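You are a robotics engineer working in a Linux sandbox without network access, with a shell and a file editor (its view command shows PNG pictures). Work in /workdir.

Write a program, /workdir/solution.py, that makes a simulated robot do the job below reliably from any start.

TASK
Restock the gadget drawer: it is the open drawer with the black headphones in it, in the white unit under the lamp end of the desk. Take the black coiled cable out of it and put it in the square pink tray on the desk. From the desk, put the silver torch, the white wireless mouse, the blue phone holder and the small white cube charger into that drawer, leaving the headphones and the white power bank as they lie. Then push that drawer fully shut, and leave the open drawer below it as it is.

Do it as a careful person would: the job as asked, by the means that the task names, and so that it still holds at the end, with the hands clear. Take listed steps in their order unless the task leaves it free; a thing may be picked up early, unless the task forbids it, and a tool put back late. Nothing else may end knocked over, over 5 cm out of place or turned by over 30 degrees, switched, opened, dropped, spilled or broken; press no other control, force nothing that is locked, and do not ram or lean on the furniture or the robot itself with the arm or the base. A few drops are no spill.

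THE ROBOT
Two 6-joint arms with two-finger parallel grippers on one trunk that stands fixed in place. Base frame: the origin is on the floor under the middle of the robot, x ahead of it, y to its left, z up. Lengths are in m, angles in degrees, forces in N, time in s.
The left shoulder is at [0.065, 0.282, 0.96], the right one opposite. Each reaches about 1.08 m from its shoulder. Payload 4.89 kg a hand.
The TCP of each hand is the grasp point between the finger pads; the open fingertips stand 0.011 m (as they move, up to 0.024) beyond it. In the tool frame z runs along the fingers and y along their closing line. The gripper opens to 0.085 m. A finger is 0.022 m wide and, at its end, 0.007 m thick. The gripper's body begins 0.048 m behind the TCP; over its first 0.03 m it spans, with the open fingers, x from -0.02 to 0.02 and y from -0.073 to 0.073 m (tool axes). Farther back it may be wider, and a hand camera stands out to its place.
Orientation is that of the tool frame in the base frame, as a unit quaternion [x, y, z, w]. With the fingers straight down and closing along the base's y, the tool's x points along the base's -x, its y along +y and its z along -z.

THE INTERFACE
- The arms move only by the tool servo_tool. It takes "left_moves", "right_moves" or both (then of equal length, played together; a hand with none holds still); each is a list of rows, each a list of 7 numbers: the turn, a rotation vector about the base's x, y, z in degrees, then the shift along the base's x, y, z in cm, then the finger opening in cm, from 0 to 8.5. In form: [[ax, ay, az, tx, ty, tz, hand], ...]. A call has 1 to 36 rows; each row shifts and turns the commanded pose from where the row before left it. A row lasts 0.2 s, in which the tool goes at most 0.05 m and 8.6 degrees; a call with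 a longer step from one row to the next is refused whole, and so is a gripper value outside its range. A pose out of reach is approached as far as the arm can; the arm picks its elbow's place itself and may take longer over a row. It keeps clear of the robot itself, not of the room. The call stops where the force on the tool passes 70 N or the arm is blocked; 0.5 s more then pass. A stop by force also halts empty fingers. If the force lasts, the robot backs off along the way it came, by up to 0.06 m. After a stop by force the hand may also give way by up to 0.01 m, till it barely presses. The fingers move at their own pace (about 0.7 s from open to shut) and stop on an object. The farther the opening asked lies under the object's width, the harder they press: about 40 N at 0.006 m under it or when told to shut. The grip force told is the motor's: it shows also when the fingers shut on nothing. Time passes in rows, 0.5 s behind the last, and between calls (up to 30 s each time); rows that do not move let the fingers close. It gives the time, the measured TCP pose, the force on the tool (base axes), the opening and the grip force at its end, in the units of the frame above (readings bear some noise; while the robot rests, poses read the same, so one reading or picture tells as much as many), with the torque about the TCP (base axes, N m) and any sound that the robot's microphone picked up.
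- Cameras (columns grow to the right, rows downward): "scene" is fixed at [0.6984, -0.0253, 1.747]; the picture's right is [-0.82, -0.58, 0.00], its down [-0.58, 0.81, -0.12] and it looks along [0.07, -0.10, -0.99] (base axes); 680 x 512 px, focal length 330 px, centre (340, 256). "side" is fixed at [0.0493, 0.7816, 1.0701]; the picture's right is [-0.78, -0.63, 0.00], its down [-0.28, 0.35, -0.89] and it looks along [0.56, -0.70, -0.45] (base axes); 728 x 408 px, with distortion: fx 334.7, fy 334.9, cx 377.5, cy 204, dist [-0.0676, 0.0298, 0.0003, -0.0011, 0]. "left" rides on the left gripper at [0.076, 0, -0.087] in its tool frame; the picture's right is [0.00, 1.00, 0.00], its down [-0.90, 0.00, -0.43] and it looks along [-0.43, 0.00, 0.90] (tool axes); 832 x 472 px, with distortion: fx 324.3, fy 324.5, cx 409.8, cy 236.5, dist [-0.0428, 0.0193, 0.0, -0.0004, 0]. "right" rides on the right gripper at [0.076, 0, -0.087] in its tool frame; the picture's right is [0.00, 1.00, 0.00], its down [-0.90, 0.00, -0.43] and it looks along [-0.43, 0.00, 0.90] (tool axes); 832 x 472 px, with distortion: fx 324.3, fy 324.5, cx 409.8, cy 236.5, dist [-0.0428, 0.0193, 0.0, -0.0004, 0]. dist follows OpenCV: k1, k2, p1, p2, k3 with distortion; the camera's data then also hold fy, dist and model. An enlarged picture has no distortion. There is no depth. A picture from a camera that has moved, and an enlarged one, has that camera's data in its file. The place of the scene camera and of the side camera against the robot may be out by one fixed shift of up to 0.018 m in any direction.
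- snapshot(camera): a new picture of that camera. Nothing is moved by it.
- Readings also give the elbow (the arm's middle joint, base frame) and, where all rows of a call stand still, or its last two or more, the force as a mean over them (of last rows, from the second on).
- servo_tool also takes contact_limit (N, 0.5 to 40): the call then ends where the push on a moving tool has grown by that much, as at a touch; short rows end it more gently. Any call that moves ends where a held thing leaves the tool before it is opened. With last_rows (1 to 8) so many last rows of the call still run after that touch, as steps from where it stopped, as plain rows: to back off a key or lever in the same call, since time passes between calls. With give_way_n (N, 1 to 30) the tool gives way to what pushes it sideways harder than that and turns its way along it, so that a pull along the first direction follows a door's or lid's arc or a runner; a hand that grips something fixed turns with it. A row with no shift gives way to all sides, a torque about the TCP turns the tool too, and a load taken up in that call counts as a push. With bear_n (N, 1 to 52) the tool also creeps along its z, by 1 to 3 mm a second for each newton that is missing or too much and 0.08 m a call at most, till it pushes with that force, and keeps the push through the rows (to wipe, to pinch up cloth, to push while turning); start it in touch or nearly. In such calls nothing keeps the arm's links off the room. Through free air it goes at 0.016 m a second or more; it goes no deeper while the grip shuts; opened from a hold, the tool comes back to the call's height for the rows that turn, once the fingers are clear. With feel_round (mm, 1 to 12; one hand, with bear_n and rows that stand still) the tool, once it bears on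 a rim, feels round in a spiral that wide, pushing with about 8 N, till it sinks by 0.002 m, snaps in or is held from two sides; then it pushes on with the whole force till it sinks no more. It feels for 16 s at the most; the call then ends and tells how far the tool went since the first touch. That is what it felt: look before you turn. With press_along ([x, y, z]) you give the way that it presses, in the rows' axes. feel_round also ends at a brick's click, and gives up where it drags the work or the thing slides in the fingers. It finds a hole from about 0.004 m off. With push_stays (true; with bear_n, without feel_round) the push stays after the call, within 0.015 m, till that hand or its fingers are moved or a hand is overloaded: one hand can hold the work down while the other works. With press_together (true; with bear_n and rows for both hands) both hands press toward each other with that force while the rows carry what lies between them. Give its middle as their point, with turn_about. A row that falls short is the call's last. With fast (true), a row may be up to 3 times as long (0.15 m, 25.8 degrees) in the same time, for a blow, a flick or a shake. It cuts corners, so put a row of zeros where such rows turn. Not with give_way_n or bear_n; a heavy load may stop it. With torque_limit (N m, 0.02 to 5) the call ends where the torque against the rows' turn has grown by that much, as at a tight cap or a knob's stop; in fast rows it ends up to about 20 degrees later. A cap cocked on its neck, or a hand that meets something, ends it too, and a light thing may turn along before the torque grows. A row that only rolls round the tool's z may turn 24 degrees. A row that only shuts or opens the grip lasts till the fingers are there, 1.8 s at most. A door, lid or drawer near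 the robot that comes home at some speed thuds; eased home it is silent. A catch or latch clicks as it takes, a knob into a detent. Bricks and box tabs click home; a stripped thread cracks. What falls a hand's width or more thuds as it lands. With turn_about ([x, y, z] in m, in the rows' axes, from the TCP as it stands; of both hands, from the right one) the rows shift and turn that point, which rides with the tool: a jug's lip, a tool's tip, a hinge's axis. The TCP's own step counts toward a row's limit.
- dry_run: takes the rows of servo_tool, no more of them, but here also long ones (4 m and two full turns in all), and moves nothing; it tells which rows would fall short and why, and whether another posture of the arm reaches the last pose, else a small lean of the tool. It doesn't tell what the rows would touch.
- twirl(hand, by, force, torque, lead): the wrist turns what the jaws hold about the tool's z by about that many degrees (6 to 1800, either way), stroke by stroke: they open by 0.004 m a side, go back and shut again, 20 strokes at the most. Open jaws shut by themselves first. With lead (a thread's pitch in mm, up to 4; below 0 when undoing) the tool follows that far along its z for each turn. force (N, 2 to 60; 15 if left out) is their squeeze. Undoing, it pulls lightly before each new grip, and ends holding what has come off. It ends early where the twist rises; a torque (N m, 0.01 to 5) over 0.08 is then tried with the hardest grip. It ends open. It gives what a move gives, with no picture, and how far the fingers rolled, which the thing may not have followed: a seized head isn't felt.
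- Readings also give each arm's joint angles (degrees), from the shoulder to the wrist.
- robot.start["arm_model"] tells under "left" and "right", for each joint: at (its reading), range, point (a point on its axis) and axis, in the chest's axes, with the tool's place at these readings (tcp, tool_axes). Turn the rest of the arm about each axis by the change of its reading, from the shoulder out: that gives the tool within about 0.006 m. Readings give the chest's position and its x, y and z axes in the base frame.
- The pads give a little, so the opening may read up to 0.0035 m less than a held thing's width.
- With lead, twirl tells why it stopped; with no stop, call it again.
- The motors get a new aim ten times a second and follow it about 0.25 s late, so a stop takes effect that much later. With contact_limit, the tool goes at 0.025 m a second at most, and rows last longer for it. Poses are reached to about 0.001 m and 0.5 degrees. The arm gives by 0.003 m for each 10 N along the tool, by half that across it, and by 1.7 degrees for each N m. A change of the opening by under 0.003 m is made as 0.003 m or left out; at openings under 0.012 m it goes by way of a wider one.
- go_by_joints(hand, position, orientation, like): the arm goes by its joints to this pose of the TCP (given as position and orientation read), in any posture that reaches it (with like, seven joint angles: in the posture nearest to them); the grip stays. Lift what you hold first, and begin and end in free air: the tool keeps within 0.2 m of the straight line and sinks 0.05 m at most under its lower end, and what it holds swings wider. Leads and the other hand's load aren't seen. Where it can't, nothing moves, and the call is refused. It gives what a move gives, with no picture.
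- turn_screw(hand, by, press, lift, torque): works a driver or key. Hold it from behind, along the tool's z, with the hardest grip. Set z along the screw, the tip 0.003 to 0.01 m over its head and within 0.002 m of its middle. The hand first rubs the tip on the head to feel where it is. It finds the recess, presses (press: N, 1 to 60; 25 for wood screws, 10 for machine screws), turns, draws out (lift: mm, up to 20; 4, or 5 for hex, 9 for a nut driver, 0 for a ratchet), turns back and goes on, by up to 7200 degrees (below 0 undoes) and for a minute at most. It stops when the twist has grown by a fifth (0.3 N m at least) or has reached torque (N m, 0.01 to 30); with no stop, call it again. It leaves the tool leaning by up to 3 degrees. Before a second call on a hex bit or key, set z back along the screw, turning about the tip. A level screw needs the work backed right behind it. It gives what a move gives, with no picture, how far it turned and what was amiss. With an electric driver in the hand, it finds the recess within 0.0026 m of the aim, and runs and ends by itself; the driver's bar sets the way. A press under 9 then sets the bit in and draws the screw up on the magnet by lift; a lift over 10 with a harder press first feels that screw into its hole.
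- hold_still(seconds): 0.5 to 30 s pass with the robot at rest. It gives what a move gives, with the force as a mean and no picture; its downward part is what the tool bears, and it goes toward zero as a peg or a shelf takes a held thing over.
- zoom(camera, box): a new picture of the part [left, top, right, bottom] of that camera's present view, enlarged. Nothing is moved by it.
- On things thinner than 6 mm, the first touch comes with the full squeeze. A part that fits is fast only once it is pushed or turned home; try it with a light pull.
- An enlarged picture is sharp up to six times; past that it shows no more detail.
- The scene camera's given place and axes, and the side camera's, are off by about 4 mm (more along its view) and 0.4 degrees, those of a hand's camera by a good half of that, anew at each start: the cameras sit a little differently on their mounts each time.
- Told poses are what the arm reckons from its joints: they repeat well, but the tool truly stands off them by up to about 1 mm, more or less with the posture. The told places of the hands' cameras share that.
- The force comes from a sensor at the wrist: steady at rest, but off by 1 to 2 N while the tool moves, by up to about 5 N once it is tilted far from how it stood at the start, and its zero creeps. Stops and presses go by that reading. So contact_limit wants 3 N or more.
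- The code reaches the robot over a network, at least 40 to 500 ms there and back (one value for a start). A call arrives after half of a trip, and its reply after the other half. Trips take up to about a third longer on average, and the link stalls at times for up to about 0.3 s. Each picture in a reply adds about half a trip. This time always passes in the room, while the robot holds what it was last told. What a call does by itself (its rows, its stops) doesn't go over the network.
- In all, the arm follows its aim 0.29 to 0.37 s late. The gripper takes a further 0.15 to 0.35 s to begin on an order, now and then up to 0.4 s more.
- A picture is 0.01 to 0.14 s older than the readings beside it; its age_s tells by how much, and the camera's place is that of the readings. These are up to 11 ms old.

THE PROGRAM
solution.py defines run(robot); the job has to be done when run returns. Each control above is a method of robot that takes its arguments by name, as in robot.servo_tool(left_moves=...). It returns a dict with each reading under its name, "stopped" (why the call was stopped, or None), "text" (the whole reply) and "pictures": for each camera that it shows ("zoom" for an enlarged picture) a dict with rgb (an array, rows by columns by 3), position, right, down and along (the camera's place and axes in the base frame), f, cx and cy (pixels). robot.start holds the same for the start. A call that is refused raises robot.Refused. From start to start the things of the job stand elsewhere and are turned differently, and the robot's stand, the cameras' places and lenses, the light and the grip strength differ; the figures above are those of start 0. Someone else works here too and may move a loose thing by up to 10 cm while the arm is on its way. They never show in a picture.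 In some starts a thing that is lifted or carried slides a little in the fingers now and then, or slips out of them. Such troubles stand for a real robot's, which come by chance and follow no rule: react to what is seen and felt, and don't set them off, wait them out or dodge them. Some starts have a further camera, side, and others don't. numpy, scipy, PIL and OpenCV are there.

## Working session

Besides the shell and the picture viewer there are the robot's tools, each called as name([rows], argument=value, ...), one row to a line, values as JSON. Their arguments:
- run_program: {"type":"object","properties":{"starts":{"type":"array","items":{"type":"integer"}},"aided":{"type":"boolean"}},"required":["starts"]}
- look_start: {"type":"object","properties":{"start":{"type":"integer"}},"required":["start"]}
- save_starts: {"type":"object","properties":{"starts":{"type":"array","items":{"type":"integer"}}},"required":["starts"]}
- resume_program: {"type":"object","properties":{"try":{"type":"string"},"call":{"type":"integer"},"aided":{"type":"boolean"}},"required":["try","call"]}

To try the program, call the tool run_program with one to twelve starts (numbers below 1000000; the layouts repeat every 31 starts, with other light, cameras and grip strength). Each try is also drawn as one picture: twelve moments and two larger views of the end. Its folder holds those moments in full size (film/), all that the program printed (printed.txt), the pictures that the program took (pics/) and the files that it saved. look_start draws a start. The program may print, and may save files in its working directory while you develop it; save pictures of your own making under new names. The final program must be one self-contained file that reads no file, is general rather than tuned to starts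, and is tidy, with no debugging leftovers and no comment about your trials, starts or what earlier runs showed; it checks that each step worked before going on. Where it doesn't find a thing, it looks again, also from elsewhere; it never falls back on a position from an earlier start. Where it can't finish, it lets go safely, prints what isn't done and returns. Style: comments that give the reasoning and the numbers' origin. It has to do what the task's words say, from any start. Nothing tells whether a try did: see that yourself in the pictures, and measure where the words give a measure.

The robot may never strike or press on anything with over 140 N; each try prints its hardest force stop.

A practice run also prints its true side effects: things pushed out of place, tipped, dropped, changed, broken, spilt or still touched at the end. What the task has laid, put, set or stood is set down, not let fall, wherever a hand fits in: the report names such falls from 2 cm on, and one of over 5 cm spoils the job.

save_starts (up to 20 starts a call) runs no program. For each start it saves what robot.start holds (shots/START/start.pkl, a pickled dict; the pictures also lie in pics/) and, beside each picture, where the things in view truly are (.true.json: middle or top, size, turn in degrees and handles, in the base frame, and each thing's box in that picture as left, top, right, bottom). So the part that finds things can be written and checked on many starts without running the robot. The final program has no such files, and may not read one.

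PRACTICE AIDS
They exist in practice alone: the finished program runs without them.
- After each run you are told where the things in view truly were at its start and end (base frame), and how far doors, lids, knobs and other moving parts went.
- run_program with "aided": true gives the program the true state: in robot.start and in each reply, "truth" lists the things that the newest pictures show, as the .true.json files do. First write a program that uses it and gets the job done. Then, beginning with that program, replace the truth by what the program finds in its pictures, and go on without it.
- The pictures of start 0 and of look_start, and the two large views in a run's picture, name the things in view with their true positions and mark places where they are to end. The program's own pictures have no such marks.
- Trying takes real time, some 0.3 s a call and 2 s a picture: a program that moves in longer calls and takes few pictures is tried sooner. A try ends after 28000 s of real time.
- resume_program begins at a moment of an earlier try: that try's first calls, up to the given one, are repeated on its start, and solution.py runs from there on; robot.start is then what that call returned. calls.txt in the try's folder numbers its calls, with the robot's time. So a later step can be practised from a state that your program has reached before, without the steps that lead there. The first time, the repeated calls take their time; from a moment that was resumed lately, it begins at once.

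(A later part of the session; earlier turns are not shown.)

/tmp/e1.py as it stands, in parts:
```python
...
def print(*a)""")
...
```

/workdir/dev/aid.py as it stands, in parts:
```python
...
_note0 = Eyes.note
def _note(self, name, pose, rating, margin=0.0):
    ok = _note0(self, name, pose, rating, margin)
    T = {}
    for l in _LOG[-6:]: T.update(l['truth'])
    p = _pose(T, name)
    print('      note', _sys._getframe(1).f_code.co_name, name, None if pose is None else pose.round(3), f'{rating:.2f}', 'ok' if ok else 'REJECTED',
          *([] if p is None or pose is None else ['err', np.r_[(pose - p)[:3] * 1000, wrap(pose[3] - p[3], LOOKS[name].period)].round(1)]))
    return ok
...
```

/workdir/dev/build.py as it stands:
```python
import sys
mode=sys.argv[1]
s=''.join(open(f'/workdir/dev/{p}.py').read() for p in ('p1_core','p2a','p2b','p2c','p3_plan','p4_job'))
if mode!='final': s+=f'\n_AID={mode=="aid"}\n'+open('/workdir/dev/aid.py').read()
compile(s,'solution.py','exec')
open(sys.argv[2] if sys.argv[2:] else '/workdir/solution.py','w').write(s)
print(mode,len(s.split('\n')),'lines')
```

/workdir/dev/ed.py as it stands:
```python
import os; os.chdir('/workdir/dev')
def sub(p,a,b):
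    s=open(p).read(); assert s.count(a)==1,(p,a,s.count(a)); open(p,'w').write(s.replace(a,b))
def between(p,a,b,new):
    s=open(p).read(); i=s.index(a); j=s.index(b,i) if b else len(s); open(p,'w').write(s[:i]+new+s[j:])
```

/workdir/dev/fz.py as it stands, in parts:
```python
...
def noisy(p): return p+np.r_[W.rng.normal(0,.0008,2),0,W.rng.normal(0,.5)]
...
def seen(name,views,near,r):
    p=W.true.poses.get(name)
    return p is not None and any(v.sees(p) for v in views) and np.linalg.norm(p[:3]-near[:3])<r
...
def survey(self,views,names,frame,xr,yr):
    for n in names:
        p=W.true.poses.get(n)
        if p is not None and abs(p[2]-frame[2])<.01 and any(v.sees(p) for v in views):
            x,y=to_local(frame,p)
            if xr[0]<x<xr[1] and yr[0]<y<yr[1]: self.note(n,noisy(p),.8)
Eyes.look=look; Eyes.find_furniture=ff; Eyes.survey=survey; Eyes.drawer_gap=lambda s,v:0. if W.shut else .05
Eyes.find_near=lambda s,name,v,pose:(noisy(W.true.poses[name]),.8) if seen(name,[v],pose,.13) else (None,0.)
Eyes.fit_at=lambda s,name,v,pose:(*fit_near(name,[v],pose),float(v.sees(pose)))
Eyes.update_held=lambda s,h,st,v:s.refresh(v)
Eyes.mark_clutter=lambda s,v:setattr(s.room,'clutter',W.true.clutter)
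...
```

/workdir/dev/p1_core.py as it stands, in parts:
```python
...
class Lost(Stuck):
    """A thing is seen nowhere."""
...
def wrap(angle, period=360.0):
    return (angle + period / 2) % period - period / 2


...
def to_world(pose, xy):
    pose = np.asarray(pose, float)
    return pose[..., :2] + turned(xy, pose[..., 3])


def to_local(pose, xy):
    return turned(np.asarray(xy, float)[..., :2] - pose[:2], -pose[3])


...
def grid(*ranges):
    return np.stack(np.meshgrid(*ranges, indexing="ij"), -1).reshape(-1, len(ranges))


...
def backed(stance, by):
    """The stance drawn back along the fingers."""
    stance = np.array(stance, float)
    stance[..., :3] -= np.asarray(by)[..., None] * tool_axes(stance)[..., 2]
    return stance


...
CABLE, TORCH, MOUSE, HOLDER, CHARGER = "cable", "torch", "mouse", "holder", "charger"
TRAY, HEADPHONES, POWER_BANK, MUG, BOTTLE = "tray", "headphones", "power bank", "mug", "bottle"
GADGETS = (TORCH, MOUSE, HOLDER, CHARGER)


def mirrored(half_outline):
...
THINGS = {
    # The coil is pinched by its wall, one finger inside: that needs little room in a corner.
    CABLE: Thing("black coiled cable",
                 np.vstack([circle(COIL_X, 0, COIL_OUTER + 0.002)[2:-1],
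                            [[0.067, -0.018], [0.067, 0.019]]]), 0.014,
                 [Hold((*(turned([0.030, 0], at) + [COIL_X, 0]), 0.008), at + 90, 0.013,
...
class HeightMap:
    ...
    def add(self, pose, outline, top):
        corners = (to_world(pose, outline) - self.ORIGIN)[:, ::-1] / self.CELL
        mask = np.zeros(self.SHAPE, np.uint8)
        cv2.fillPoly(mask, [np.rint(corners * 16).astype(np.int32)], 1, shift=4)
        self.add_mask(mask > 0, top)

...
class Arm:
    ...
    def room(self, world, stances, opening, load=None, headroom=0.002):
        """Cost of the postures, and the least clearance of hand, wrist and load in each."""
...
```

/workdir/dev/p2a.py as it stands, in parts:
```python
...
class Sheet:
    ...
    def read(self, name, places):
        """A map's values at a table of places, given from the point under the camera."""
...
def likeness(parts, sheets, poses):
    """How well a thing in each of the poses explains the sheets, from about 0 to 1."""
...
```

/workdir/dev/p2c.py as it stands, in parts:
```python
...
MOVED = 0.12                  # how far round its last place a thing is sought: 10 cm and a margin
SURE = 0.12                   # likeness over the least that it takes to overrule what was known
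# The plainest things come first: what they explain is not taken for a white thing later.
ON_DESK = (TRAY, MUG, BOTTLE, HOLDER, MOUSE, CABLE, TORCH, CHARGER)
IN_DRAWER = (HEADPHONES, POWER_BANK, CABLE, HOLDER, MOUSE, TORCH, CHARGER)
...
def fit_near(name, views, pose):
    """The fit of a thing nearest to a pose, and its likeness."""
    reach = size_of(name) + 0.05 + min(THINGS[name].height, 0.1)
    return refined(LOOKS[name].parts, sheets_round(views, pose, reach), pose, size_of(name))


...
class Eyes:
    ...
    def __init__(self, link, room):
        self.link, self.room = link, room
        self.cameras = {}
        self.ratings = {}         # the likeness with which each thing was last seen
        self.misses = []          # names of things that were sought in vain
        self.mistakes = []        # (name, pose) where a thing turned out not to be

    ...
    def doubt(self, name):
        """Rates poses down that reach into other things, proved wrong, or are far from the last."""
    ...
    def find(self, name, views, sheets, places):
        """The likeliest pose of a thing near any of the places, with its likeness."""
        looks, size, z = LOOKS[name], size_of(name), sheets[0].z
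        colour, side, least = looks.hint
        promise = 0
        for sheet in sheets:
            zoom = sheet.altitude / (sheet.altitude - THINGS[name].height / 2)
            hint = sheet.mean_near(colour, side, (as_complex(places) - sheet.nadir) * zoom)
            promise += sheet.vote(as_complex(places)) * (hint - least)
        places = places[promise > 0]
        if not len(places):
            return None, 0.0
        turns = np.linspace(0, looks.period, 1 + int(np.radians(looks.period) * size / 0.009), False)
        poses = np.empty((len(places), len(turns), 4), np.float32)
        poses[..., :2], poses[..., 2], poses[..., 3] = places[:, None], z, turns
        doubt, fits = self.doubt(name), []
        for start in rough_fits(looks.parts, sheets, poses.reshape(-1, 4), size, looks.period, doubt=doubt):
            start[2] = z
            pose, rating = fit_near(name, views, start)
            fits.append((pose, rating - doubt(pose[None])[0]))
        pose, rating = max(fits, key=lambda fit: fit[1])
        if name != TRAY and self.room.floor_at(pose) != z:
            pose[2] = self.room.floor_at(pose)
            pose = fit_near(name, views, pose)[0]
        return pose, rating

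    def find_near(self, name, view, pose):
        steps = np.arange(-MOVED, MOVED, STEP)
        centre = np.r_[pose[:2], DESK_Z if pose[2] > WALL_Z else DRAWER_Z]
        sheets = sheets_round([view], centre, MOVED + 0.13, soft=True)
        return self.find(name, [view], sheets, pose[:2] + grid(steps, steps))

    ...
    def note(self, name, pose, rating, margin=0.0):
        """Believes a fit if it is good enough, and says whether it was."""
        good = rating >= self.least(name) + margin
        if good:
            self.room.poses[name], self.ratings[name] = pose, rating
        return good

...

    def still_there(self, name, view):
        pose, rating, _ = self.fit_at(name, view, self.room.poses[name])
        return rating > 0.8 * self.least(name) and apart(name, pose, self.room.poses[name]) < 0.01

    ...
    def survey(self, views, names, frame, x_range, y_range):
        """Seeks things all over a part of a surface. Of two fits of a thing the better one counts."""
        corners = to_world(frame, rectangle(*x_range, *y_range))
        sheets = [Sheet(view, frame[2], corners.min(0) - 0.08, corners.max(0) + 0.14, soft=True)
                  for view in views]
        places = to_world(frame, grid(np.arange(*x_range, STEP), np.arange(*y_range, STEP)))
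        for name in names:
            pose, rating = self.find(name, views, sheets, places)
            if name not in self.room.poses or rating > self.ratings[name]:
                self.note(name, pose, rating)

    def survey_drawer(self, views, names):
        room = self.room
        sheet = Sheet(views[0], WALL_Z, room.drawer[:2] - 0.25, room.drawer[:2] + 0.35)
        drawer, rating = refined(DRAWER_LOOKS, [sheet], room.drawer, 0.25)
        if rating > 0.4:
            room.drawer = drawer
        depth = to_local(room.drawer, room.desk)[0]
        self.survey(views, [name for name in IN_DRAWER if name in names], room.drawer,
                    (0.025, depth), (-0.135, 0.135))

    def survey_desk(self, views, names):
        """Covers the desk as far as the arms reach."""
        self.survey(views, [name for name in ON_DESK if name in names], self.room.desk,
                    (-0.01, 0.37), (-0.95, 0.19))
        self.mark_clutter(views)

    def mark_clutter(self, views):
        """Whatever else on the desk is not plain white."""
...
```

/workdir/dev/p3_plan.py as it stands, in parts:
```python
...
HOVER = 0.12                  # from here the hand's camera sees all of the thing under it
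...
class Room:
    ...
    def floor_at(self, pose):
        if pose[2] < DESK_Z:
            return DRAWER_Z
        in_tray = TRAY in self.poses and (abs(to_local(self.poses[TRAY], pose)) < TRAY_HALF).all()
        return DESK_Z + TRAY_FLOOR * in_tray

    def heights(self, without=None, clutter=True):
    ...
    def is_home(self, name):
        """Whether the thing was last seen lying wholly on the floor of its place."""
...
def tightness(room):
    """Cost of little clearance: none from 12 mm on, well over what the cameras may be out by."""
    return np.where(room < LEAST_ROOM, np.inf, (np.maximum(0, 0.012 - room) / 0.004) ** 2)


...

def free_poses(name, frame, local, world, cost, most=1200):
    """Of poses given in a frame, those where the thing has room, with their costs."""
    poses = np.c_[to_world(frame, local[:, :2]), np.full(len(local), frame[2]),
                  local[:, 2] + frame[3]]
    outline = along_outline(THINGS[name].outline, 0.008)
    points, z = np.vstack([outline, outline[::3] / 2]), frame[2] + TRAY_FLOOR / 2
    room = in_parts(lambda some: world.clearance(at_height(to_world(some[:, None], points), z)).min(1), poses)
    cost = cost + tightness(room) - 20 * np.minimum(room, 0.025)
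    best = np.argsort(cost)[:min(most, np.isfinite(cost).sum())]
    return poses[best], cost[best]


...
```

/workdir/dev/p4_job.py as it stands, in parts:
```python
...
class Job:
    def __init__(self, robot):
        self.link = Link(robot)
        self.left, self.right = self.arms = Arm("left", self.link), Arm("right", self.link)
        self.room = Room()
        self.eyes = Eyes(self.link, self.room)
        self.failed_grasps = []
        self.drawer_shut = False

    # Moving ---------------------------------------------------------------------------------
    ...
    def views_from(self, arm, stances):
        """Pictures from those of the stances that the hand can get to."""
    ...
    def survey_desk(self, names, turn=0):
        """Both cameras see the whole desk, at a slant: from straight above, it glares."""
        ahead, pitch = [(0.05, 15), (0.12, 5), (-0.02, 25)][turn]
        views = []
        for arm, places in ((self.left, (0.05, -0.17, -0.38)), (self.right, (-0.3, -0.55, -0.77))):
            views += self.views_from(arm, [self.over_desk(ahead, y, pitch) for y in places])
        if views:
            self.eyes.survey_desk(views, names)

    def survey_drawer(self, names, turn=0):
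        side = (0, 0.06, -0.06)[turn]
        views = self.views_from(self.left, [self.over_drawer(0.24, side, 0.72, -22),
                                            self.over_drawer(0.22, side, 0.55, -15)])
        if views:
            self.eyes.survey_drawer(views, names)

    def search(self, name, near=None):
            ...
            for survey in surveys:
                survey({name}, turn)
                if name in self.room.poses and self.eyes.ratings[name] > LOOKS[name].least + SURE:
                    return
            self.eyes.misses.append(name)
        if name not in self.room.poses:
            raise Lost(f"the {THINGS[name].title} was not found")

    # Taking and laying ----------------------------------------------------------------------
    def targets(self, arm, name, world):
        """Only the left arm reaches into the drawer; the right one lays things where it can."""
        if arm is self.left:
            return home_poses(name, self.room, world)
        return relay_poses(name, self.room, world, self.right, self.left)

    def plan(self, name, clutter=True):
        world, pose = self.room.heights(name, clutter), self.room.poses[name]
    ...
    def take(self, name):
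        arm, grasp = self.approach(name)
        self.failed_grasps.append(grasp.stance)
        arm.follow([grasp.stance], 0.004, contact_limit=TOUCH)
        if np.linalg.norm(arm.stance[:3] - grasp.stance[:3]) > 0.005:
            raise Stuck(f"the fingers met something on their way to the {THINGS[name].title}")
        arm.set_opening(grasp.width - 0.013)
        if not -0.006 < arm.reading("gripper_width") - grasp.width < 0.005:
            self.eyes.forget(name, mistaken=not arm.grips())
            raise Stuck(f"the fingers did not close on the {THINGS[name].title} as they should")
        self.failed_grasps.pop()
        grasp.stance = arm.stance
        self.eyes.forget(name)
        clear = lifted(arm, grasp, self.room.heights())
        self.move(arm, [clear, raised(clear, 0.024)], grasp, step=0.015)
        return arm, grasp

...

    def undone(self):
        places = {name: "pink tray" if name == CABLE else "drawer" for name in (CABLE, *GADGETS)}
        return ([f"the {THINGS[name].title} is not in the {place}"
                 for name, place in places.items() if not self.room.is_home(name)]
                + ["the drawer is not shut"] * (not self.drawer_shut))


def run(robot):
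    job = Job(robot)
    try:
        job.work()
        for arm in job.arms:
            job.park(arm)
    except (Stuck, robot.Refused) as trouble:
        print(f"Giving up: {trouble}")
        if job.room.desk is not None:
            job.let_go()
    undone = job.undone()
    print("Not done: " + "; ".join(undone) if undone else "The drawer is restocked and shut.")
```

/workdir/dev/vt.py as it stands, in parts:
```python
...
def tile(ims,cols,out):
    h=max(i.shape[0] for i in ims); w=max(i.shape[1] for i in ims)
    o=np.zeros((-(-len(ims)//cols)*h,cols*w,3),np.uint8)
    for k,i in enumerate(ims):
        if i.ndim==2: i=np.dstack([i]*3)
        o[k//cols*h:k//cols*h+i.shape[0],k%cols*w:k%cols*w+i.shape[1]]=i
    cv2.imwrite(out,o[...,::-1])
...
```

View /workdir/v/a.png

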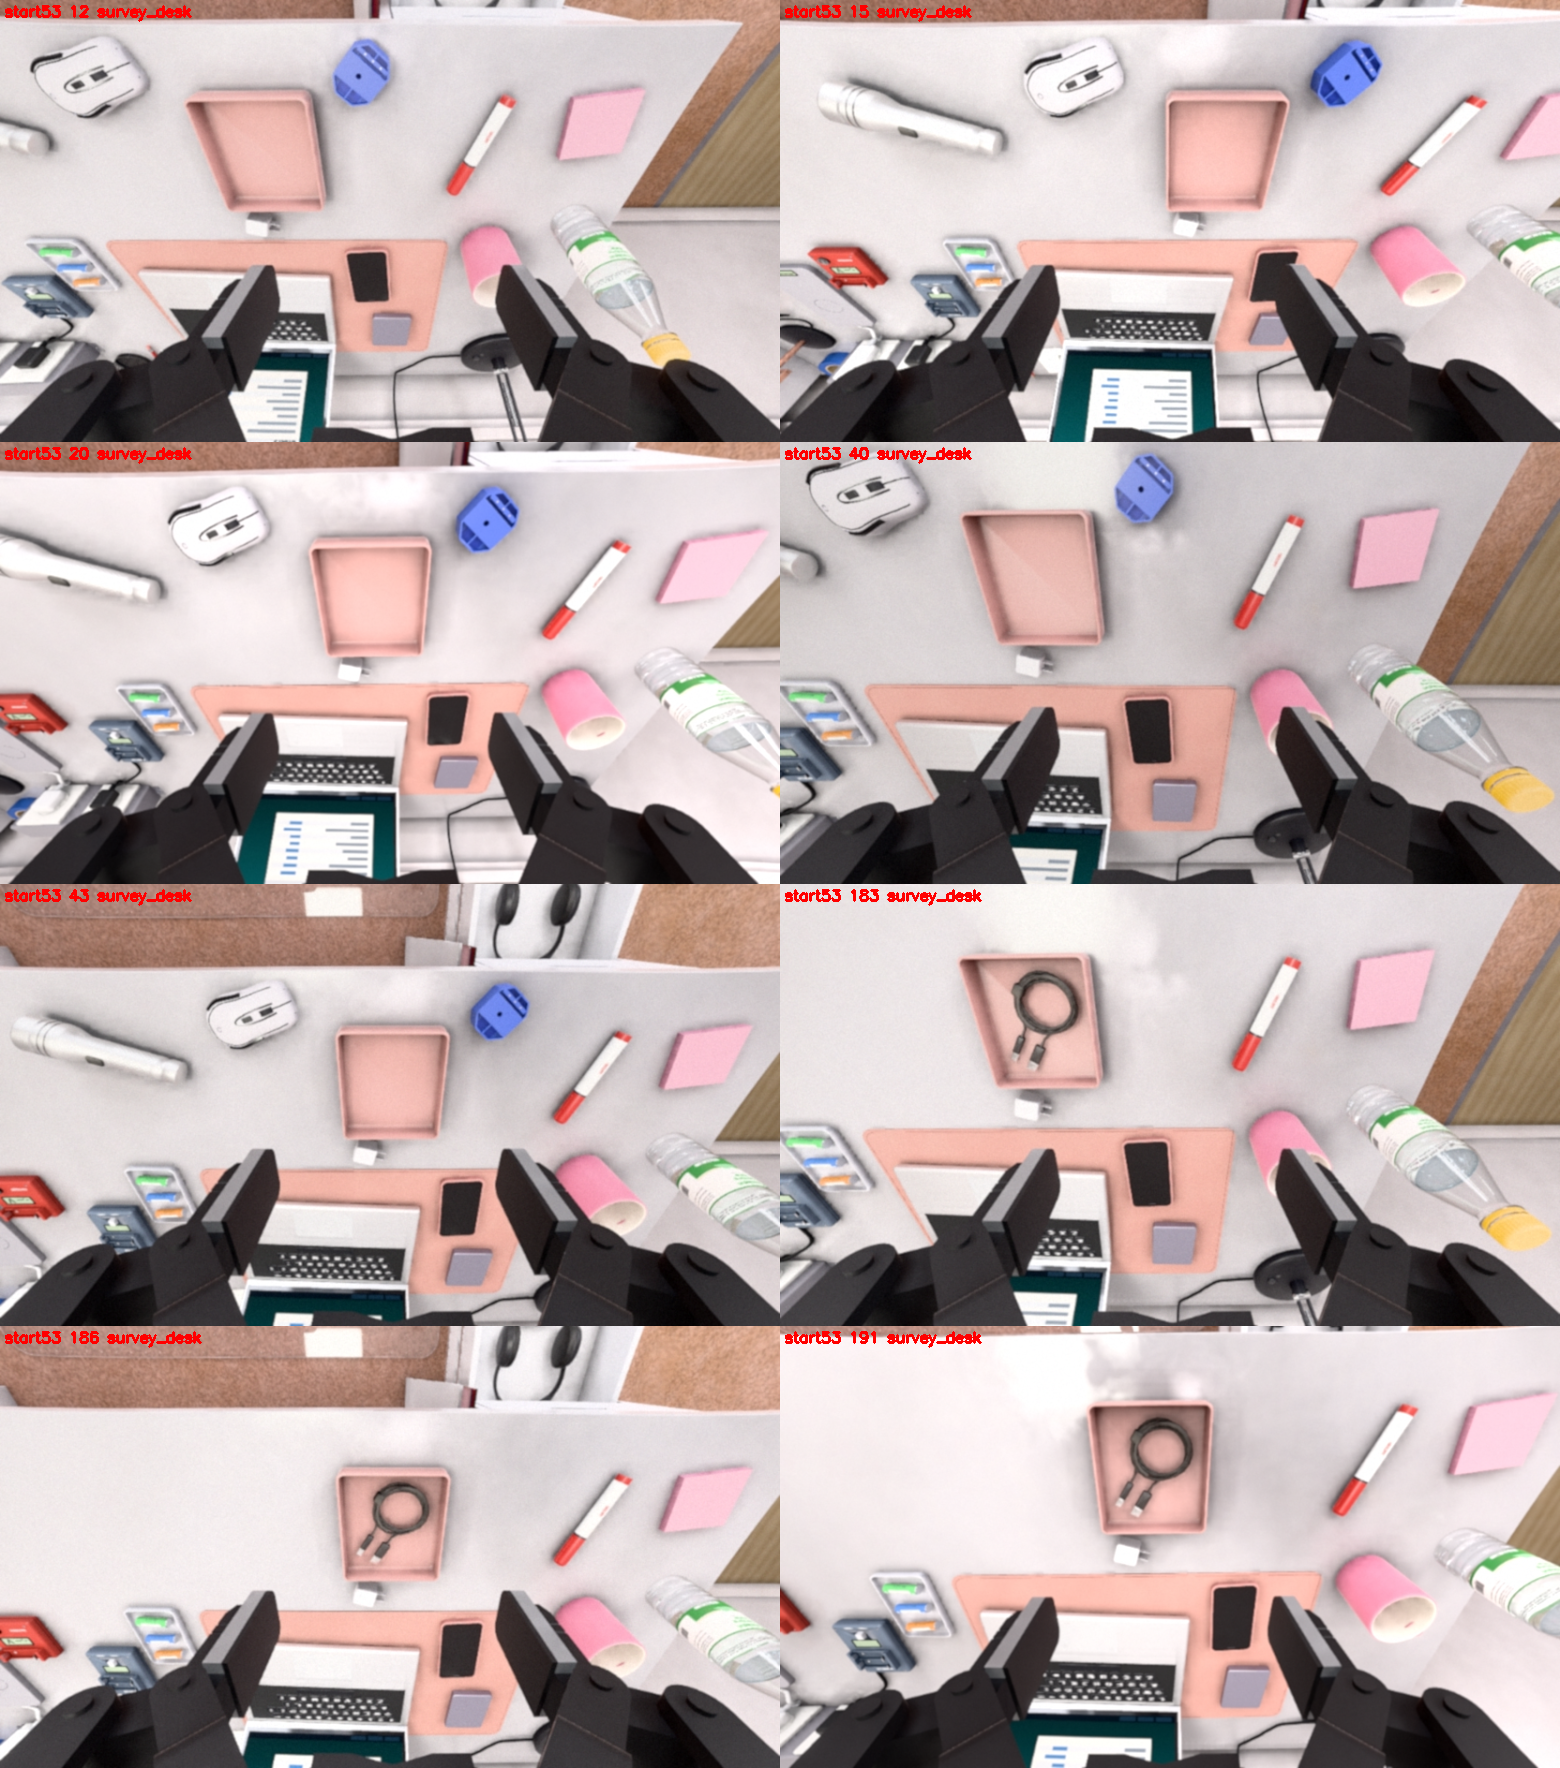

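```bash
cd /workdir && python3 - <<'E'
import glob,re,collections,numpy as np
D=collections.defaultdict(list)
for f in sorted(glob.glob('runs/01[3-9]_*/trace.txt')):
    for l in open(f):
        m=re.match(r'\s+note (\w+) ([a-z ]+) \[(.*?)\] (-?[\d.]+) (\w+)(?: err \[(.*)\])?',l)
        if not m: continue
        e=np.array(m[6].split(),float) if m[6] else None
        z=float(m[3].split()[2])
        ok=e is None or np.hypot(*e[:2])<15
        D[(m[2],m[1],'drawer' if z<.5 else 'desk',ok)].append((float(m[4]),f.split('/')[1][4:]))
for k in sorted(D):
    v=sorted(D[k]); print(k,len(v),' '.join(f'{r:.2f}({s[5:]})' for r,s in (v[:5] if k[3] else v[::-1][:4])),'med',v[len(v)//2][0])
E
```

```text
('bottle', 'survey', 'desk', np.True_) 41 0.89(26) 0.89(26) 0.90(13) 0.90(18) 0.90(27) med 0.92
('cable', 'confirm', 'desk', np.True_) 65 0.43(25) 0.45(13) 0.45(25) 0.48(13) 0.50(40) med 0.67
('cable', 'refresh', 'desk', np.True_) 1 0.44(13) med 0.44
('cable', 'survey', 'drawer', np.True_) 34 0.63(25) 0.64(25) 0.66(56) 0.67(13) 0.67(25) med 0.76
('cable', 'update', 'drawer', np.True_) 37 0.58(58) 0.62(25) 0.62(25) 0.62(56) 0.63(13) med 0.73
('charger', 'confirm', 'desk', np.True_) 8 0.70(52) 0.74(30) 0.77(40) 0.81(28) 0.82(22) med 0.82
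('charger', 'confirm', 'drawer', np.False_) 1 0.38(30) med 0.38
('charger', 'confirm', 'drawer', np.True_) 31 0.32(30) 0.48(18) 0.56(55) 0.57(20) 0.57(25) med 0.65
('charger', 'refresh', 'desk', np.True_) 1 0.83(22) med 0.83
('charger', 'survey', 'desk', np.False_) 1 0.22(53) med 0.22
('charger', 'survey', 'desk', np.True_) 37 0.23(53) 0.25(53) 0.32(53) 0.36(30) 0.39(22) med 0.59
('charger', 'survey', 'drawer', np.False_) 8 0.33(53) 0.31(53) 0.30(53) 0.30(53) med 0.3
('charger', 'update', 'desk', np.True_) 44 0.60(22) 0.64(55) 0.66(52) 0.69(40) 0.69(49) med 0.83
('headphones', 'refresh', 'drawer', np.True_) 1 0.57(30) med 0.57
('headphones', 'survey', 'drawer', np.True_) 33 0.52(59) 0.53(1) 0.53(13) 0.53(25) 0.53(46) med 0.54
('holder', 'confirm', 'drawer', np.True_) 32 0.63(40) 0.63(43) 0.63(55) 0.65(59) 0.71(56) med 0.76
('holder', 'survey', 'desk', np.True_) 41 0.65(47) 0.70(31) 0.72(52) 0.72(75) 0.73(30) med 0.76
('holder', 'update', 'desk', np.True_) 34 0.68(30) 0.75(33) 0.75(50) 0.80(25) 0.80(27) med 0.82
('mouse', 'confirm', 'desk', np.True_) 13 0.68(42) 0.71(30) 0.73(18) 0.77(49) 0.78(52) med 0.79
('mouse', 'confirm', 'drawer', np.True_) 32 0.70(33) 0.71(13) 0.71(48) 0.71(55) 0.71(59) med 0.74
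('mouse', 'survey', 'desk', np.True_) 44 0.45(31) 0.47(42) 0.57(30) 0.58(30) 0.59(24) med 0.67
('mouse', 'survey', 'drawer', np.True_) 2 0.65(1) 0.66(1) med 0.66
('mouse', 'update', 'desk', np.True_) 49 0.63(40) 0.65(25) 0.65(45) 0.66(1) 0.68(30) med 0.75
('mouse', 'update', 'drawer', np.True_) 2 0.62(1) 0.72(1) med 0.72
('mug', 'survey', 'desk', np.False_) 41 0.63(32) 0.62(51) 0.62(43) 0.62(29) med 0.6
('power bank', 'refresh', 'drawer', np.False_) 2 0.45(57) 0.43(42) med 0.45
('power bank', 'survey', 'drawer', np.True_) 33 0.68(30) 0.69(33) 0.70(56) 0.71(1) 0.72(52) med 0.76
('torch', 'confirm', 'desk', np.True_) 32 0.68(33) 0.69(59) 0.69(75) 0.72(25) 0.72(56) med 0.85
('torch', 'confirm', 'drawer', np.True_) 32 0.76(30) 0.82(75) 0.84(47) 0.86(1) 0.86(25) med 0.93
('torch', 'survey', 'desk', np.True_) 36 0.46(47) 0.48(27) 0.51(40) 0.51(58) 0.52(25) med 0.58
('torch', 'update', 'desk', np.True_) 71 0.57(25) 0.58(29) 0.61(75) 0.62(1) 0.62(50) med 0.82
('tray', 'survey', 'desk', np.True_) 41 0.44(30) 0.47(30) 0.54(47) 0.55(24) 0.55(40) med 0.64
```

```bash
cd /workdir/dev && export OMP_NUM_THREADS=1; cat > /tmp/e1.py <<'E'
exec(open('/workdir/dev/ed.py').read())
p='p2c.py'
sub(p,'''SURE = 0.12                   # likeness over the least that it takes to overrule what was known
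''','''SURE = 0.12                   # likeness over the least that it takes to see a thing in a new place
LEAD = 0.15                   # a likeness from afar that is worth a closer look; bare desk has 0.1
''')
sub(p,'''        """The likeliest pose of a thing near any of the places, with its likeness."""''','''        """The likeliest poses of a thing near any of the places, with their likeness, best first."""''')
sub(p,'''            return None, 0.0
''','''            return [(None, 0.0)]
''')
between(p,'''            pose, rating = fit_near(name, views, start)
''','''    def find_near''','''            start[2] = z if name == TRAY else self.room.floor_at(start)
            pose, rating = fit_near(name, views, start)
            fits.append((pose, rating - doubt(np.r_[pose[:2], z, pose[3]][None])[0]))
        return sorted(fits, key=lambda fit: -fit[1])

''')
sub(p,'''            start[2] = z
''','''            start[2] = z
''')
sub(p,"return self.find(name, [view], sheets, pose[:2] + grid(steps, steps))","return self.find(name, [view], sheets, pose[:2] + grid(steps, steps))[0]")
sub(p,'''    def still_there''','''    def inspect(self, name, view, lead):
        if not self.note(name, *self.find_near(name, view, lead), SURE):
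            self.mistakes.append((name, lead))

    def still_there''')
between(p,'''        """Seeks things all over''','''        corners = to_world(frame''','''        """Seeks things all over a part of a surface. Returns leads to those not surely seen."""
''')
between(p,'''        for name in names:
            pose, rating = self.find(name, views, sheets, places)''','''    def survey_drawer''','''        leads = []
        for name in names:
            fits = self.find(name, views, sheets, places)
            if not self.note(name, *fits[0], SURE * (name not in BYSTANDERS)) and name not in BYSTANDERS:
                poses = [pose for pose, rating in fits if rating > LEAD]
                leads += [(name, pose) for k, pose in enumerate(poses)
                          if all(np.linalg.norm((pose - other)[:2]) > 0.06 for other in poses[:k])]
        return leads

''')
sub(p,'''        self.survey(views, [name for name in IN_DRAWER if name in names], room.drawer,
                    (0.025, depth), (-0.135, 0.135))''','''        return self.survey(views, [name for name in IN_DRAWER if name in names], room.drawer,
                           (0.025, depth), (-0.135, 0.135))''')
sub(p,'''        self.survey(views, [name for name in ON_DESK if name in names], self.room.desk,
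                    (-0.01, 0.37), (-0.95, 0.19))
        self.mark_clutter(views)
''','''        leads = self.survey(views, [name for name in ON_DESK if name in names], self.room.desk,
                            (-0.01, 0.37), (-0.95, 0.19))
        self.mark_clutter(views, leads)
        return leads
''')
sub('p1_core.py','''GADGETS = (TORCH, MOUSE, HOLDER, CHARGER)
''','''GADGETS = (TORCH, MOUSE, HOLDER, CHARGER)
BYSTANDERS = (HEADPHONES, POWER_BANK, MUG, BOTTLE)       # only to be kept clear of
''')
E
python3 /tmp/e1.py; grep -n "start\[2\]" -B3 -A5 p2c.py
```

```text
114-        poses[..., :2], poses[..., 2], poses[..., 3] = places[:, None], z, turns
115-        doubt, fits = self.doubt(name), []
116-        for start in rough_fits(looks.parts, sheets, poses.reshape(-1, 4), size, looks.period, doubt=doubt):
117:            start[2] = z
118:            start[2] = z if name == TRAY else self.room.floor_at(start)
119-            pose, rating = fit_near(name, views, start)
120-            fits.append((pose, rating - doubt(np.r_[pose[:2], z, pose[3]][None])[0]))
121-        return sorted(fits, key=lambda fit: -fit[1])
122-
123-    def find_near(self, name, view, pose):
```

```bash
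cd /workdir/dev && export OMP_NUM_THREADS=1; cat > /tmp/e1.py <<'E'
exec(open('/workdir/dev/ed.py').read())
p='p2c.py'
sub(p,'''            start[2] = z
            start[2] = z if''','''            start[2] = z if''')
sub(p,"doubt(np.r_[pose[:2], z, pose[3]][None])[0]","doubt(pose[None])[0]")
sub(p,'''        leads = self.survey(views, [name for name in ON_DESK if name in names], self.room.desk,
                            (-0.01, 0.37), (-0.95, 0.19))
        self.mark_clutter(views, leads)
        return leads
''','''        return self.survey(views, [name for name in ON_DESK if name in names], self.room.desk,
                           (-0.01, 0.37), (-0.95, 0.19))
''')
sub(p,'''            if not self.note(name, *fits[0], SURE * (name not in BYSTANDERS)) and name not in BYSTANDERS:
''','''            if name in BYSTANDERS:
                self.note(name, *fits[0])
            elif not self.note(name, *fits[0], SURE):
''')
sub(p,"        self.ratings = {}         # the likeness with which each thing was last seen\n","")
sub(p,"self.room.poses[name], self.ratings[name] = pose, rating","self.room.poses[name] = pose")
sub('p3_plan.py','''def free_poses(''','''def lookout(arms, pose, world):
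    """The arm and the stance that best give a close picture of a place; None if neither reaches."""
    angles = grid(np.arange(0, 360, 30), np.arange(-35, 36, 7), [0])
    stances = backed(np.c_[np.tile(pose[:3] + [0, 0, 0.025], (len(angles), 1)), angles], HOVER)
    costs = [cost + tightness(room - 0.015) + (angles[:, 1] / 25) ** 2 + abs(wrap(angles[:, 0])) / 180
             for cost, room in (arm.room(world, stances, 0.085) for arm in arms)]
    which, best = np.unravel_index(np.argmin(costs), np.shape(costs))
    return (arms[which], stances[best]) if np.isfinite(costs[which][best]) else (None, None)


def free_poses(''')
p='p4_job.py'
sub(p,'''        self.failed_grasps = []
''','''        self.failed_grasps = []
        self.carried = set()
''')
sub(p,'''            self.eyes.survey_desk(views, names)
''','''            self.follow_leads(self.eyes.survey_desk(views, names))
            self.eyes.mark_clutter(views)
''')
between(p,'''            self.eyes.survey_drawer(views, names)
''','''    # Taking and laying''','''            self.follow_leads(self.eyes.survey_drawer(views, names))

    def follow_leads(self, leads):
        """What lies far off or behind the tray is hard to make out, so a close look decides."""
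        for name, lead in leads:
            arm, stance = lookout(self.arms, lead, self.room.heights())
            if arm and name not in self.room.poses:
                for view in self.views_from(arm, [stance]):
                    self.eyes.inspect(name, view, lead)

    def search(self, name, near=None):
        """Looks for a thing thrice over. One that was carried may have fallen on either side."""
        surveys = [self.survey_desk, self.survey_drawer]
        if name not in self.carried:
            surveys = [surveys[name == CABLE]]
        elif near is not None and to_local(self.room.desk, near)[0] < 0:
            surveys.reverse()
        for turn in range(3):
            for survey in surveys:
                if name not in self.room.poses:
                    survey({name}, turn)
            if name in self.room.poses:
                return
            self.eyes.misses.append(name)
        raise Lost(f"the {THINGS[name].title} was not found")

''')
sub(p,'''        grasp.stance = arm.stance
''','''        self.carried.add(name)
        grasp.stance = arm.stance
''')
between(p,'''    def undone''','''def run(''','''    def undone(self):
        steps = []
        for name in (CABLE, *GADGETS):
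            place = "pink tray" if name == CABLE else "drawer"
            if not self.room.is_home(name):
                steps.append(f"the {THINGS[name].title} is not in the {place}")
            elif name not in self.room.set_down:
                steps.append(f"the {THINGS[name].title} fell into the {place} and was not laid anew")
        return steps + ["the drawer is not shut"] * (not self.drawer_shut)


''')
sub('fz.py','''            if xr[0]<x<xr[1] and yr[0]<y<yr[1]: self.note(n,noisy(p),.8)
''','''            if xr[0]<x<xr[1] and yr[0]<y<yr[1]:
                if n in BYSTANDERS or W.rng.random()<.8: self.note(n,noisy(p),.8)
                else: leads.append((n,noisy(p)))
    return leads
''')
sub('fz.py','''xr,yr):
''','''xr,yr):
    leads=[]
''')
E
python3 /tmp/e1.py; grep -n "ratings\[" p2c.py p4_job.py; cat t6.py | head -70
```

```text
exec(open('vt.py').read())
# replay of Eyes on logged looks
R=[]; ims=[]
def err(name,p,q): return np.r_[to_local(p,q)*1000,wrap(q[3]-p[3],LOOKS[name].period)].round(1)
def truth(Ls,name):
    p=[q for q in (_pose(l['truth'],name) for l in Ls) if q is not None]; return p[-1] if p else None
for run in RUNS[int(sys.argv[1])::int(sys.argv[2])]:
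    t0=time.time(); L=ds.looks(run); k=[l['kind'] for l in L].index('survey_drawer'); room=Room(); E=Eyes(None,room)
    assert E.find_furniture([view(l) for l in L[:2]])
    E.survey_desk([view(l) for l in L[2:k]],set(ON_DESK)-{CABLE}); E.survey_drawer([view(l) for l in L[k:k+2]],{CABLE,HEADPHONES,POWER_BANK})
    ims.append(u8(room.heights().height[280:500,:720]*12-8.6))
    for name in THINGS:
        p=truth(L[:k+2],name); q=room.poses.get(name)
        R.append(dict(run=run,kind='survey',name=name,e=None if q is None else err(name,p,q),s=E.ratings.get(name,0),n=0))
    for l in L[k+2:]:
        if l['n']>240: break
        v=view(l); name=l['name']; p=name and _pose(l['truth'],name); before={a:b.copy() for a,b in room.poses.items()}; rec=dict(run=run,kind=l['kind'],name=name,n=l['n'])
        if l['kind']=='look_again':
            if name not in room.poses or np.linalg.norm(room.poses[name][:2]-l['poses'][name][:2])>.02: room.poses[name]=l['poses'][name]
            E.update(name,v); q=room.poses.get(name); R.append(dict(rec,e=None if q is None or p is None else err(name,p,q),s=E.ratings.get(name,0)))
        elif l['kind']=='approach' and name in room.poses:
            q,s,sight=E.fit_at(name,v,room.poses[name]); ok=E.still_there(name,v); moved=np.linalg.norm(p[:2]-l['poses'][name][:2])>.005
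            if ok==moved or moved: print(run,l['n'],name,'still_there',ok,'moved',moved,round(s,2),round(apart(name,q,room.poses[name]),4))
            if not moved: R.append(dict(rec,e=err(name,p,q),s=s,ap=apart(name,q,room.poses[name])))
        elif l['kind']=='lay':
            h=l['held']; E.forget(name); g=Grasp(name,h['pose'],h['stance'],h['width'],0,0); ex=g.pose_at(l['stance']); E.update_held(g,l['stance'],v)
            if name==CABLE and p is not None: R.append(dict(rec,e=err(name,p,g.pose_at(l['stance'])),s=E.fit_at(name,view(l),ex)[1],e0=err(name,p,ex)))
        elif l['kind']=='release':
            room.poses[name]=l['poses'][name]; E.ratings[name]=0; E.confirm(name,v); q=room.poses.get(name); R.append(dict(rec,e=None if q is None or p is None else err(name,p,q),s=E.ratings[name]))
        elif l['kind']=='work': E.refresh(v)
        elif l['kind']=='shut_drawer': R.append(dict(rec,name='gap',e=np.r_[E.drawer_gap(v)*1000,0,0],s=0))
        for a,b in room.poses.items():
            if a!=name and a in before and (b!=before[a]).any(): print(run,l['n'],l['kind'],'REFRESH',a,err(a,before[a],b),'true err',_pose(l['truth'],a) is not None and err(a,_pose(l['truth'],a),b),round(E.ratings[a],2))
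pickle.dump((R,ims),open(f'/tmp/R6_{sys.argv[1]}.pkl','wb'))
```

```bash
cd /workdir/dev && export OMP_NUM_THREADS=1; cat > /tmp/e1.py <<'E'
exec(open('/workdir/dev/ed.py').read())
sub('aid.py','''    ok = _note0(self, name, pose, rating, margin)
''','''    if _AID and margin and _sys._getframe(1).f_code.co_name == 'survey': margin = 9
    ok = _note0(self, name, pose, rating, margin)
''')
E
python3 /tmp/e1.py; timeout 300 python3 fz.py 0 8 0.1 0.03; cd ..; python3 dev/build.py aid
```

```text
3 OK 141 calls 19s
      slip charger [  0.521   0.24    0.287 196.903]
      Trouble: neither arm can take the small white cube charger where it lies
      Not done: the small white cube charger fell into the drawer and was not laid anew
      left: {} desk [0.69 0.3 ]
good 8 of 8 cpu 102
aid 1876 lines
```

run_program(starts=[53,61,62,63], aided=true)

```text
start 53: the program ran to its end; ended at 763 s after 451 calls; force stops 0; side effects: none; picture: runs/020_start53/film.png
truly, at the start (base frame, m): coiled cable middle [0.479, 0.346, 0.294], turned -160.0 degrees; pink tray top [0.875, -0.07, 0.737], turned -90.0 degrees; torch middle [0.83, -0.413, 0.756], turned -111.0 degrees; inside of the left unit middle drawer top [0.625, 0.25, 0.287], turned -90.0 degrees; white wireless mouse middle [0.787, -0.236, 0.751], turned 109.0 degrees; blue phone holder middle [0.782, 0.051, 0.745], turned -41.0 degrees; small white charger middle [0.986, -0.1, 0.747], turned -106.0 degrees; left unit middle drawer middle [0.608, 0.25, 0.331], slid to 0.41 (shut 0.0, open 0.42); wireless mouse scroll wheel middle [0.778, -0.211, 0.756], turned to 0.0 degrees (shut 0.0, open 360.0); pink tray middle [0.875, -0.07, 0.749], turned -90.0 degrees; sticky notes middle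 [0.84, 0.33, 0.739], turned -82.0 degrees; lid middle [0.99, 0.36, 0.944], turned -90.0 degrees
truly, at the end (base frame, m): coiled cable middle [0.876, -0.068, 0.745], turned -37.0 degrees; pink tray top [0.875, -0.07, 0.737], turned -90.0 degrees; torch middle [0.888, 0.316, 0.309], turned 0.0 degrees; white wireless mouse middle [1.001, 0.241, 0.304], turned 89.0 degrees; blue phone holder middle [0.888, 0.252, 0.298], turned 89.0 degrees; left unit middle drawer middle [1.018, 0.25, 0.331], slid to 0.0 (shut 0.0, open 0.42)
truly, parts that move: left unit middle drawer slides from 0 (shut) to 420 (open) mm: 410 at the start, -0 to 410 on the way, 0 at the end; wireless mouse scroll wheel turns from 0 (shut) to 360 (open) degrees: 0 at the start, 0 to 0 on the way, -0 at the end; tester key slides from 0 (shut) to 2 (open) mm: -0 at the start, -0 to -0 on the way, -0 at the end; battery charger switch slides from 0 (shut) to 12 (open) mm: 0 at the start, 0 to 0 on the way, 0 at the end; left unit second drawer slides from 0 (shut) to 420 (open) mm: 401.3 at the start, 401.3 to 401.3 on the way, 401.3 at the end; waste bin bail turns from 0 (shut) to 120 (open) degrees: -0 at the start, -0 to -0 on the way, -0 at the end; left unit top drawer slides from 0 (shut) to 420 (open) mm: 0 at the start, 0 to 0 on the way, 0 at the end; left unit fourth drawer slides from 0 (shut) to 420 (open) mm: 0 at the start, 0 to 0 on the way, 0 at the end
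Trouble: the small white cube charger is not where it was
Trouble: neither arm can take the small white cube charger where it lies
Trouble: neither arm can take the small white cube charger where it lies
Trouble: neither arm can take the small white cube charger where it lies
Trouble: neither arm can take the small white cube charger where it lies
Trouble: neither arm can take the small white cube charger where it lies
The drawer is restocked and shut.

start 61: the program ran to its end; ended at 540 s after 223 calls; force stops 0; side effects: none; picture: runs/020_start61/film.png
truly, at the start (base frame, m): coiled cable middle [0.549, 0.288, 0.294], turned 96.0 degrees; pink tray top [0.875, -0.07, 0.737], turned -90.0 degrees; torch middle [0.809, -0.371, 0.756], turned 172.0 degrees; inside of the left unit middle drawer top [0.625, 0.25, 0.287], turned -90.0 degrees; white wireless mouse middle [0.897, -0.264, 0.751], turned -140.0 degrees; blue phone holder middle [0.812, 0.045, 0.745], turned -64.0 degrees; small white charger middle [0.989, -0.151, 0.747], turned -149.0 degrees; left unit middle drawer middle [0.608, 0.25, 0.331], slid to 0.41 (shut 0.0, open 0.42); wireless mouse scroll wheel middle [0.876, -0.282, 0.756], turned to 0.0 degrees (shut 0.0, open 360.0); sticky notes middle [0.84, 0.33, 0.739], turned -82.0 degrees; pink tray middle [0.875, -0.07, 0.749], turned -90.0 degrees; marker pen middle [0.87, 0.19, 0.743], turned -20.0 degrees
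truly, at the end (base frame, m): coiled cable middle [0.868, -0.075, 0.745], turned -26.0 degrees; pink tray top [0.875, -0.07, 0.737], turned -90.0 degrees; torch middle [0.881, 0.315, 0.309], turned 179.0 degrees; white wireless mouse middle [0.989, 0.256, 0.304], turned 179.0 degrees; blue phone holder middle [0.882, 0.256, 0.298], turned -90.0 degrees; left unit middle drawer middle [1.018, 0.25, 0.331], slid to -0.0 (shut 0.0, open 0.42)
truly, parts that move: left unit middle drawer slides from 0 (shut) to 420 (open) mm: 410 at the start, -0 to 410 on the way, -0 at the end; wireless mouse scroll wheel turns from 0 (shut) to 360 (open) degrees: 0 at the start, 0 to 0 on the way, -0 at the end; tester key slides from 0 (shut) to 2 (open) mm: -0 at the start, -0 to -0 on the way, -0 at the end; battery charger switch slides from 0 (shut) to 12 (open) mm: 0 at the start, 0 to 0 on the way, 0 at the end; left unit second drawer slides from 0 (shut) to 420 (open) mm: 401.3 at the start, 401.3 to 401.3 on the way, 401.3 at the end; waste bin bail turns from 0 (shut) to 120 (open) degrees: -0 at the start, -0 to -0 on the way, -0 at the end; left unit fourth drawer slides from 0 (shut) to 420 (open) mm: 0 at the start, 0 to 0 on the way, 0 at the end; left unit top drawer slides from 0 (shut) to 420 (open) mm: 0 at the start, 0 to 0 on the way, 0 at the end
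The drawer is restocked and shut.

start 62: the program ran to its end; ended at 432 s after 205 calls; force stops 0; side effects: none; picture: runs/020_start62/film.png
truly, at the start (base frame, m): coiled cable middle [0.413, 0.305, 0.294], turned -104.0 degrees; pink tray top [0.875, -0.07, 0.737], turned -90.0 degrees; torch middle [0.834, -0.46, 0.756], turned 18.0 degrees; inside of the left unit middle drawer top [0.625, 0.25, 0.287], turned -90.0 degrees; white wireless mouse middle [0.976, -0.226, 0.751], turned 101.0 degrees; blue phone holder middle [0.863, 0.039, 0.745], turned 4.0 degrees; small white charger middle [0.949, 0.114, 0.747], turned 153.0 degrees; left unit middle drawer middle [0.608, 0.25, 0.331], slid to 0.41 (shut 0.0, open 0.42); sticky notes middle [0.84, 0.33, 0.739], turned -82.0 degrees; pink tray middle [0.875, -0.07, 0.749], turned -90.0 degrees; marker pen middle [0.87, 0.19, 0.743], turned -20.0 degrees
truly, at the end (base frame, m): torch middle [0.887, 0.315, 0.309], turned 0.0 degrees; white wireless mouse middle [1.0, 0.25, 0.304], turned 0.0 degrees; blue phone holder middle [0.885, 0.256, 0.298], turned -179.0 degrees; small white charger middle [0.995, 0.176, 0.3], turned 180.0 degrees; left unit middle drawer middle [1.018, 0.25, 0.331], slid to 0.0 (shut 0.0, open 0.42)
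truly, parts that move: left unit middle drawer slides from 0 (shut) to 420 (open) mm: 410 at the start, -0 to 410 on the way, 0 at the end; wireless mouse scroll wheel turns from 0 (shut) to 360 (open) degrees: 0 at the start, 0 to 0 on the way, 0 at the end; tester key slides from 0 (shut) to 2 (open) mm: -0 at the start, -0 to -0 on the way, -0 at the end; battery charger switch slides from 0 (shut) to 12 (open) mm: 0 at the start, 0 to 0 on the way, 0 at the end; left unit top drawer slides from 0 (shut) to 420 (open) mm: 0 at the start, 0 to 0 on the way, 0 at the end; watch band box lid turns from 0 (shut) to 170 (open) degrees: -0 at the start, -0 to -0 on the way, -0 at the end; left unit second drawer slides from 0 (shut) to 420 (open) mm: 401.3 at the start, 401.3 to 401.3 on the way, 401.3 at the end; waste bin bail turns from 0 (shut) to 120 (open) degrees: -0 at the start, -0 to -0 on the way, -0 at the end
The drawer is restocked and shut.

start 63: the program ran to its end; ended at 411 s after 204 calls; force stops 0; side effects: none; picture: runs/020_start63/film.png
truly, at the start (base frame, m): coiled cable middle [0.431, 0.217, 0.294], turned -11.0 degrees; pink tray top [0.875, -0.12, 0.737], turned -90.0 degrees; torch middle [0.797, -0.379, 0.756], turned 150.0 degrees; inside of the left unit middle drawer top [0.625, 0.2, 0.287], turned -90.0 degrees; white wireless mouse middle [0.791, -0.256, 0.751], turned 174.0 degrees; blue phone holder middle [0.779, 0.037, 0.745], turned -169.0 degrees; small white charger middle [0.764, -0.096, 0.747], turned 179.0 degrees; left unit middle drawer middle [0.608, 0.2, 0.331], slid to 0.41 (shut 0.0, open 0.42); wireless mouse scroll wheel middle [0.764, -0.253, 0.756], turned to 0.0 degrees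 (shut 0.0, open 360.0); pink tray middle [0.875, -0.12, 0.749], turned -90.0 degrees
truly, at the end (base frame, m): coiled cable middle [0.883, -0.117, 0.745], turned 149.0 degrees; pink tray top [0.875, -0.12, 0.737], turned -90.0 degrees; torch middle [0.909, 0.268, 0.309], turned 179.0 degrees; white wireless mouse middle [1.009, 0.193, 0.304], turned -180.0 degrees; blue phone holder middle [0.887, 0.206, 0.298], turned 89.0 degrees; small white charger middle [1.003, 0.126, 0.3], turned 180.0 degrees; left unit middle drawer middle [1.018, 0.2, 0.331], slid to -0.0 (shut 0.0, open 0.42)
truly, parts that move: left unit middle drawer slides from 0 (shut) to 420 (open) mm: 410 at the start, -0 to 410 on the way, -0 at the end; wireless mouse scroll wheel turns from 0 (shut) to 360 (open) degrees: 0 at the start, 0 to 0 on the way, -0 at the end; tester key slides from 0 (shut) to 2 (open) mm: -0 at the start, -0 to -0 on the way, -0 at the end; battery charger switch slides from 0 (shut) to 12 (open) mm: 0 at the start, 0 to 0 on the way, 0 at the end; watch band box lid turns from 0 (shut) to 170 (open) degrees: -0 at the start, -0 to -0 on the way, -0 at the end; left unit second drawer slides from 0 (shut) to 420 (open) mm: 401.3 at the start, 401.3 to 401.3 on the way, 401.3 at the end; lavalier microphone box lid turns from 0 (shut) to 170 (open) degrees: -0 at the start, -0 to -0 on the way, -0 at the end; waste bin bail turns from 0 (shut) to 120 (open) degrees: -0 at the start, -0 to -0 on the way, -0 at the end
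The drawer is restocked and shut.
```

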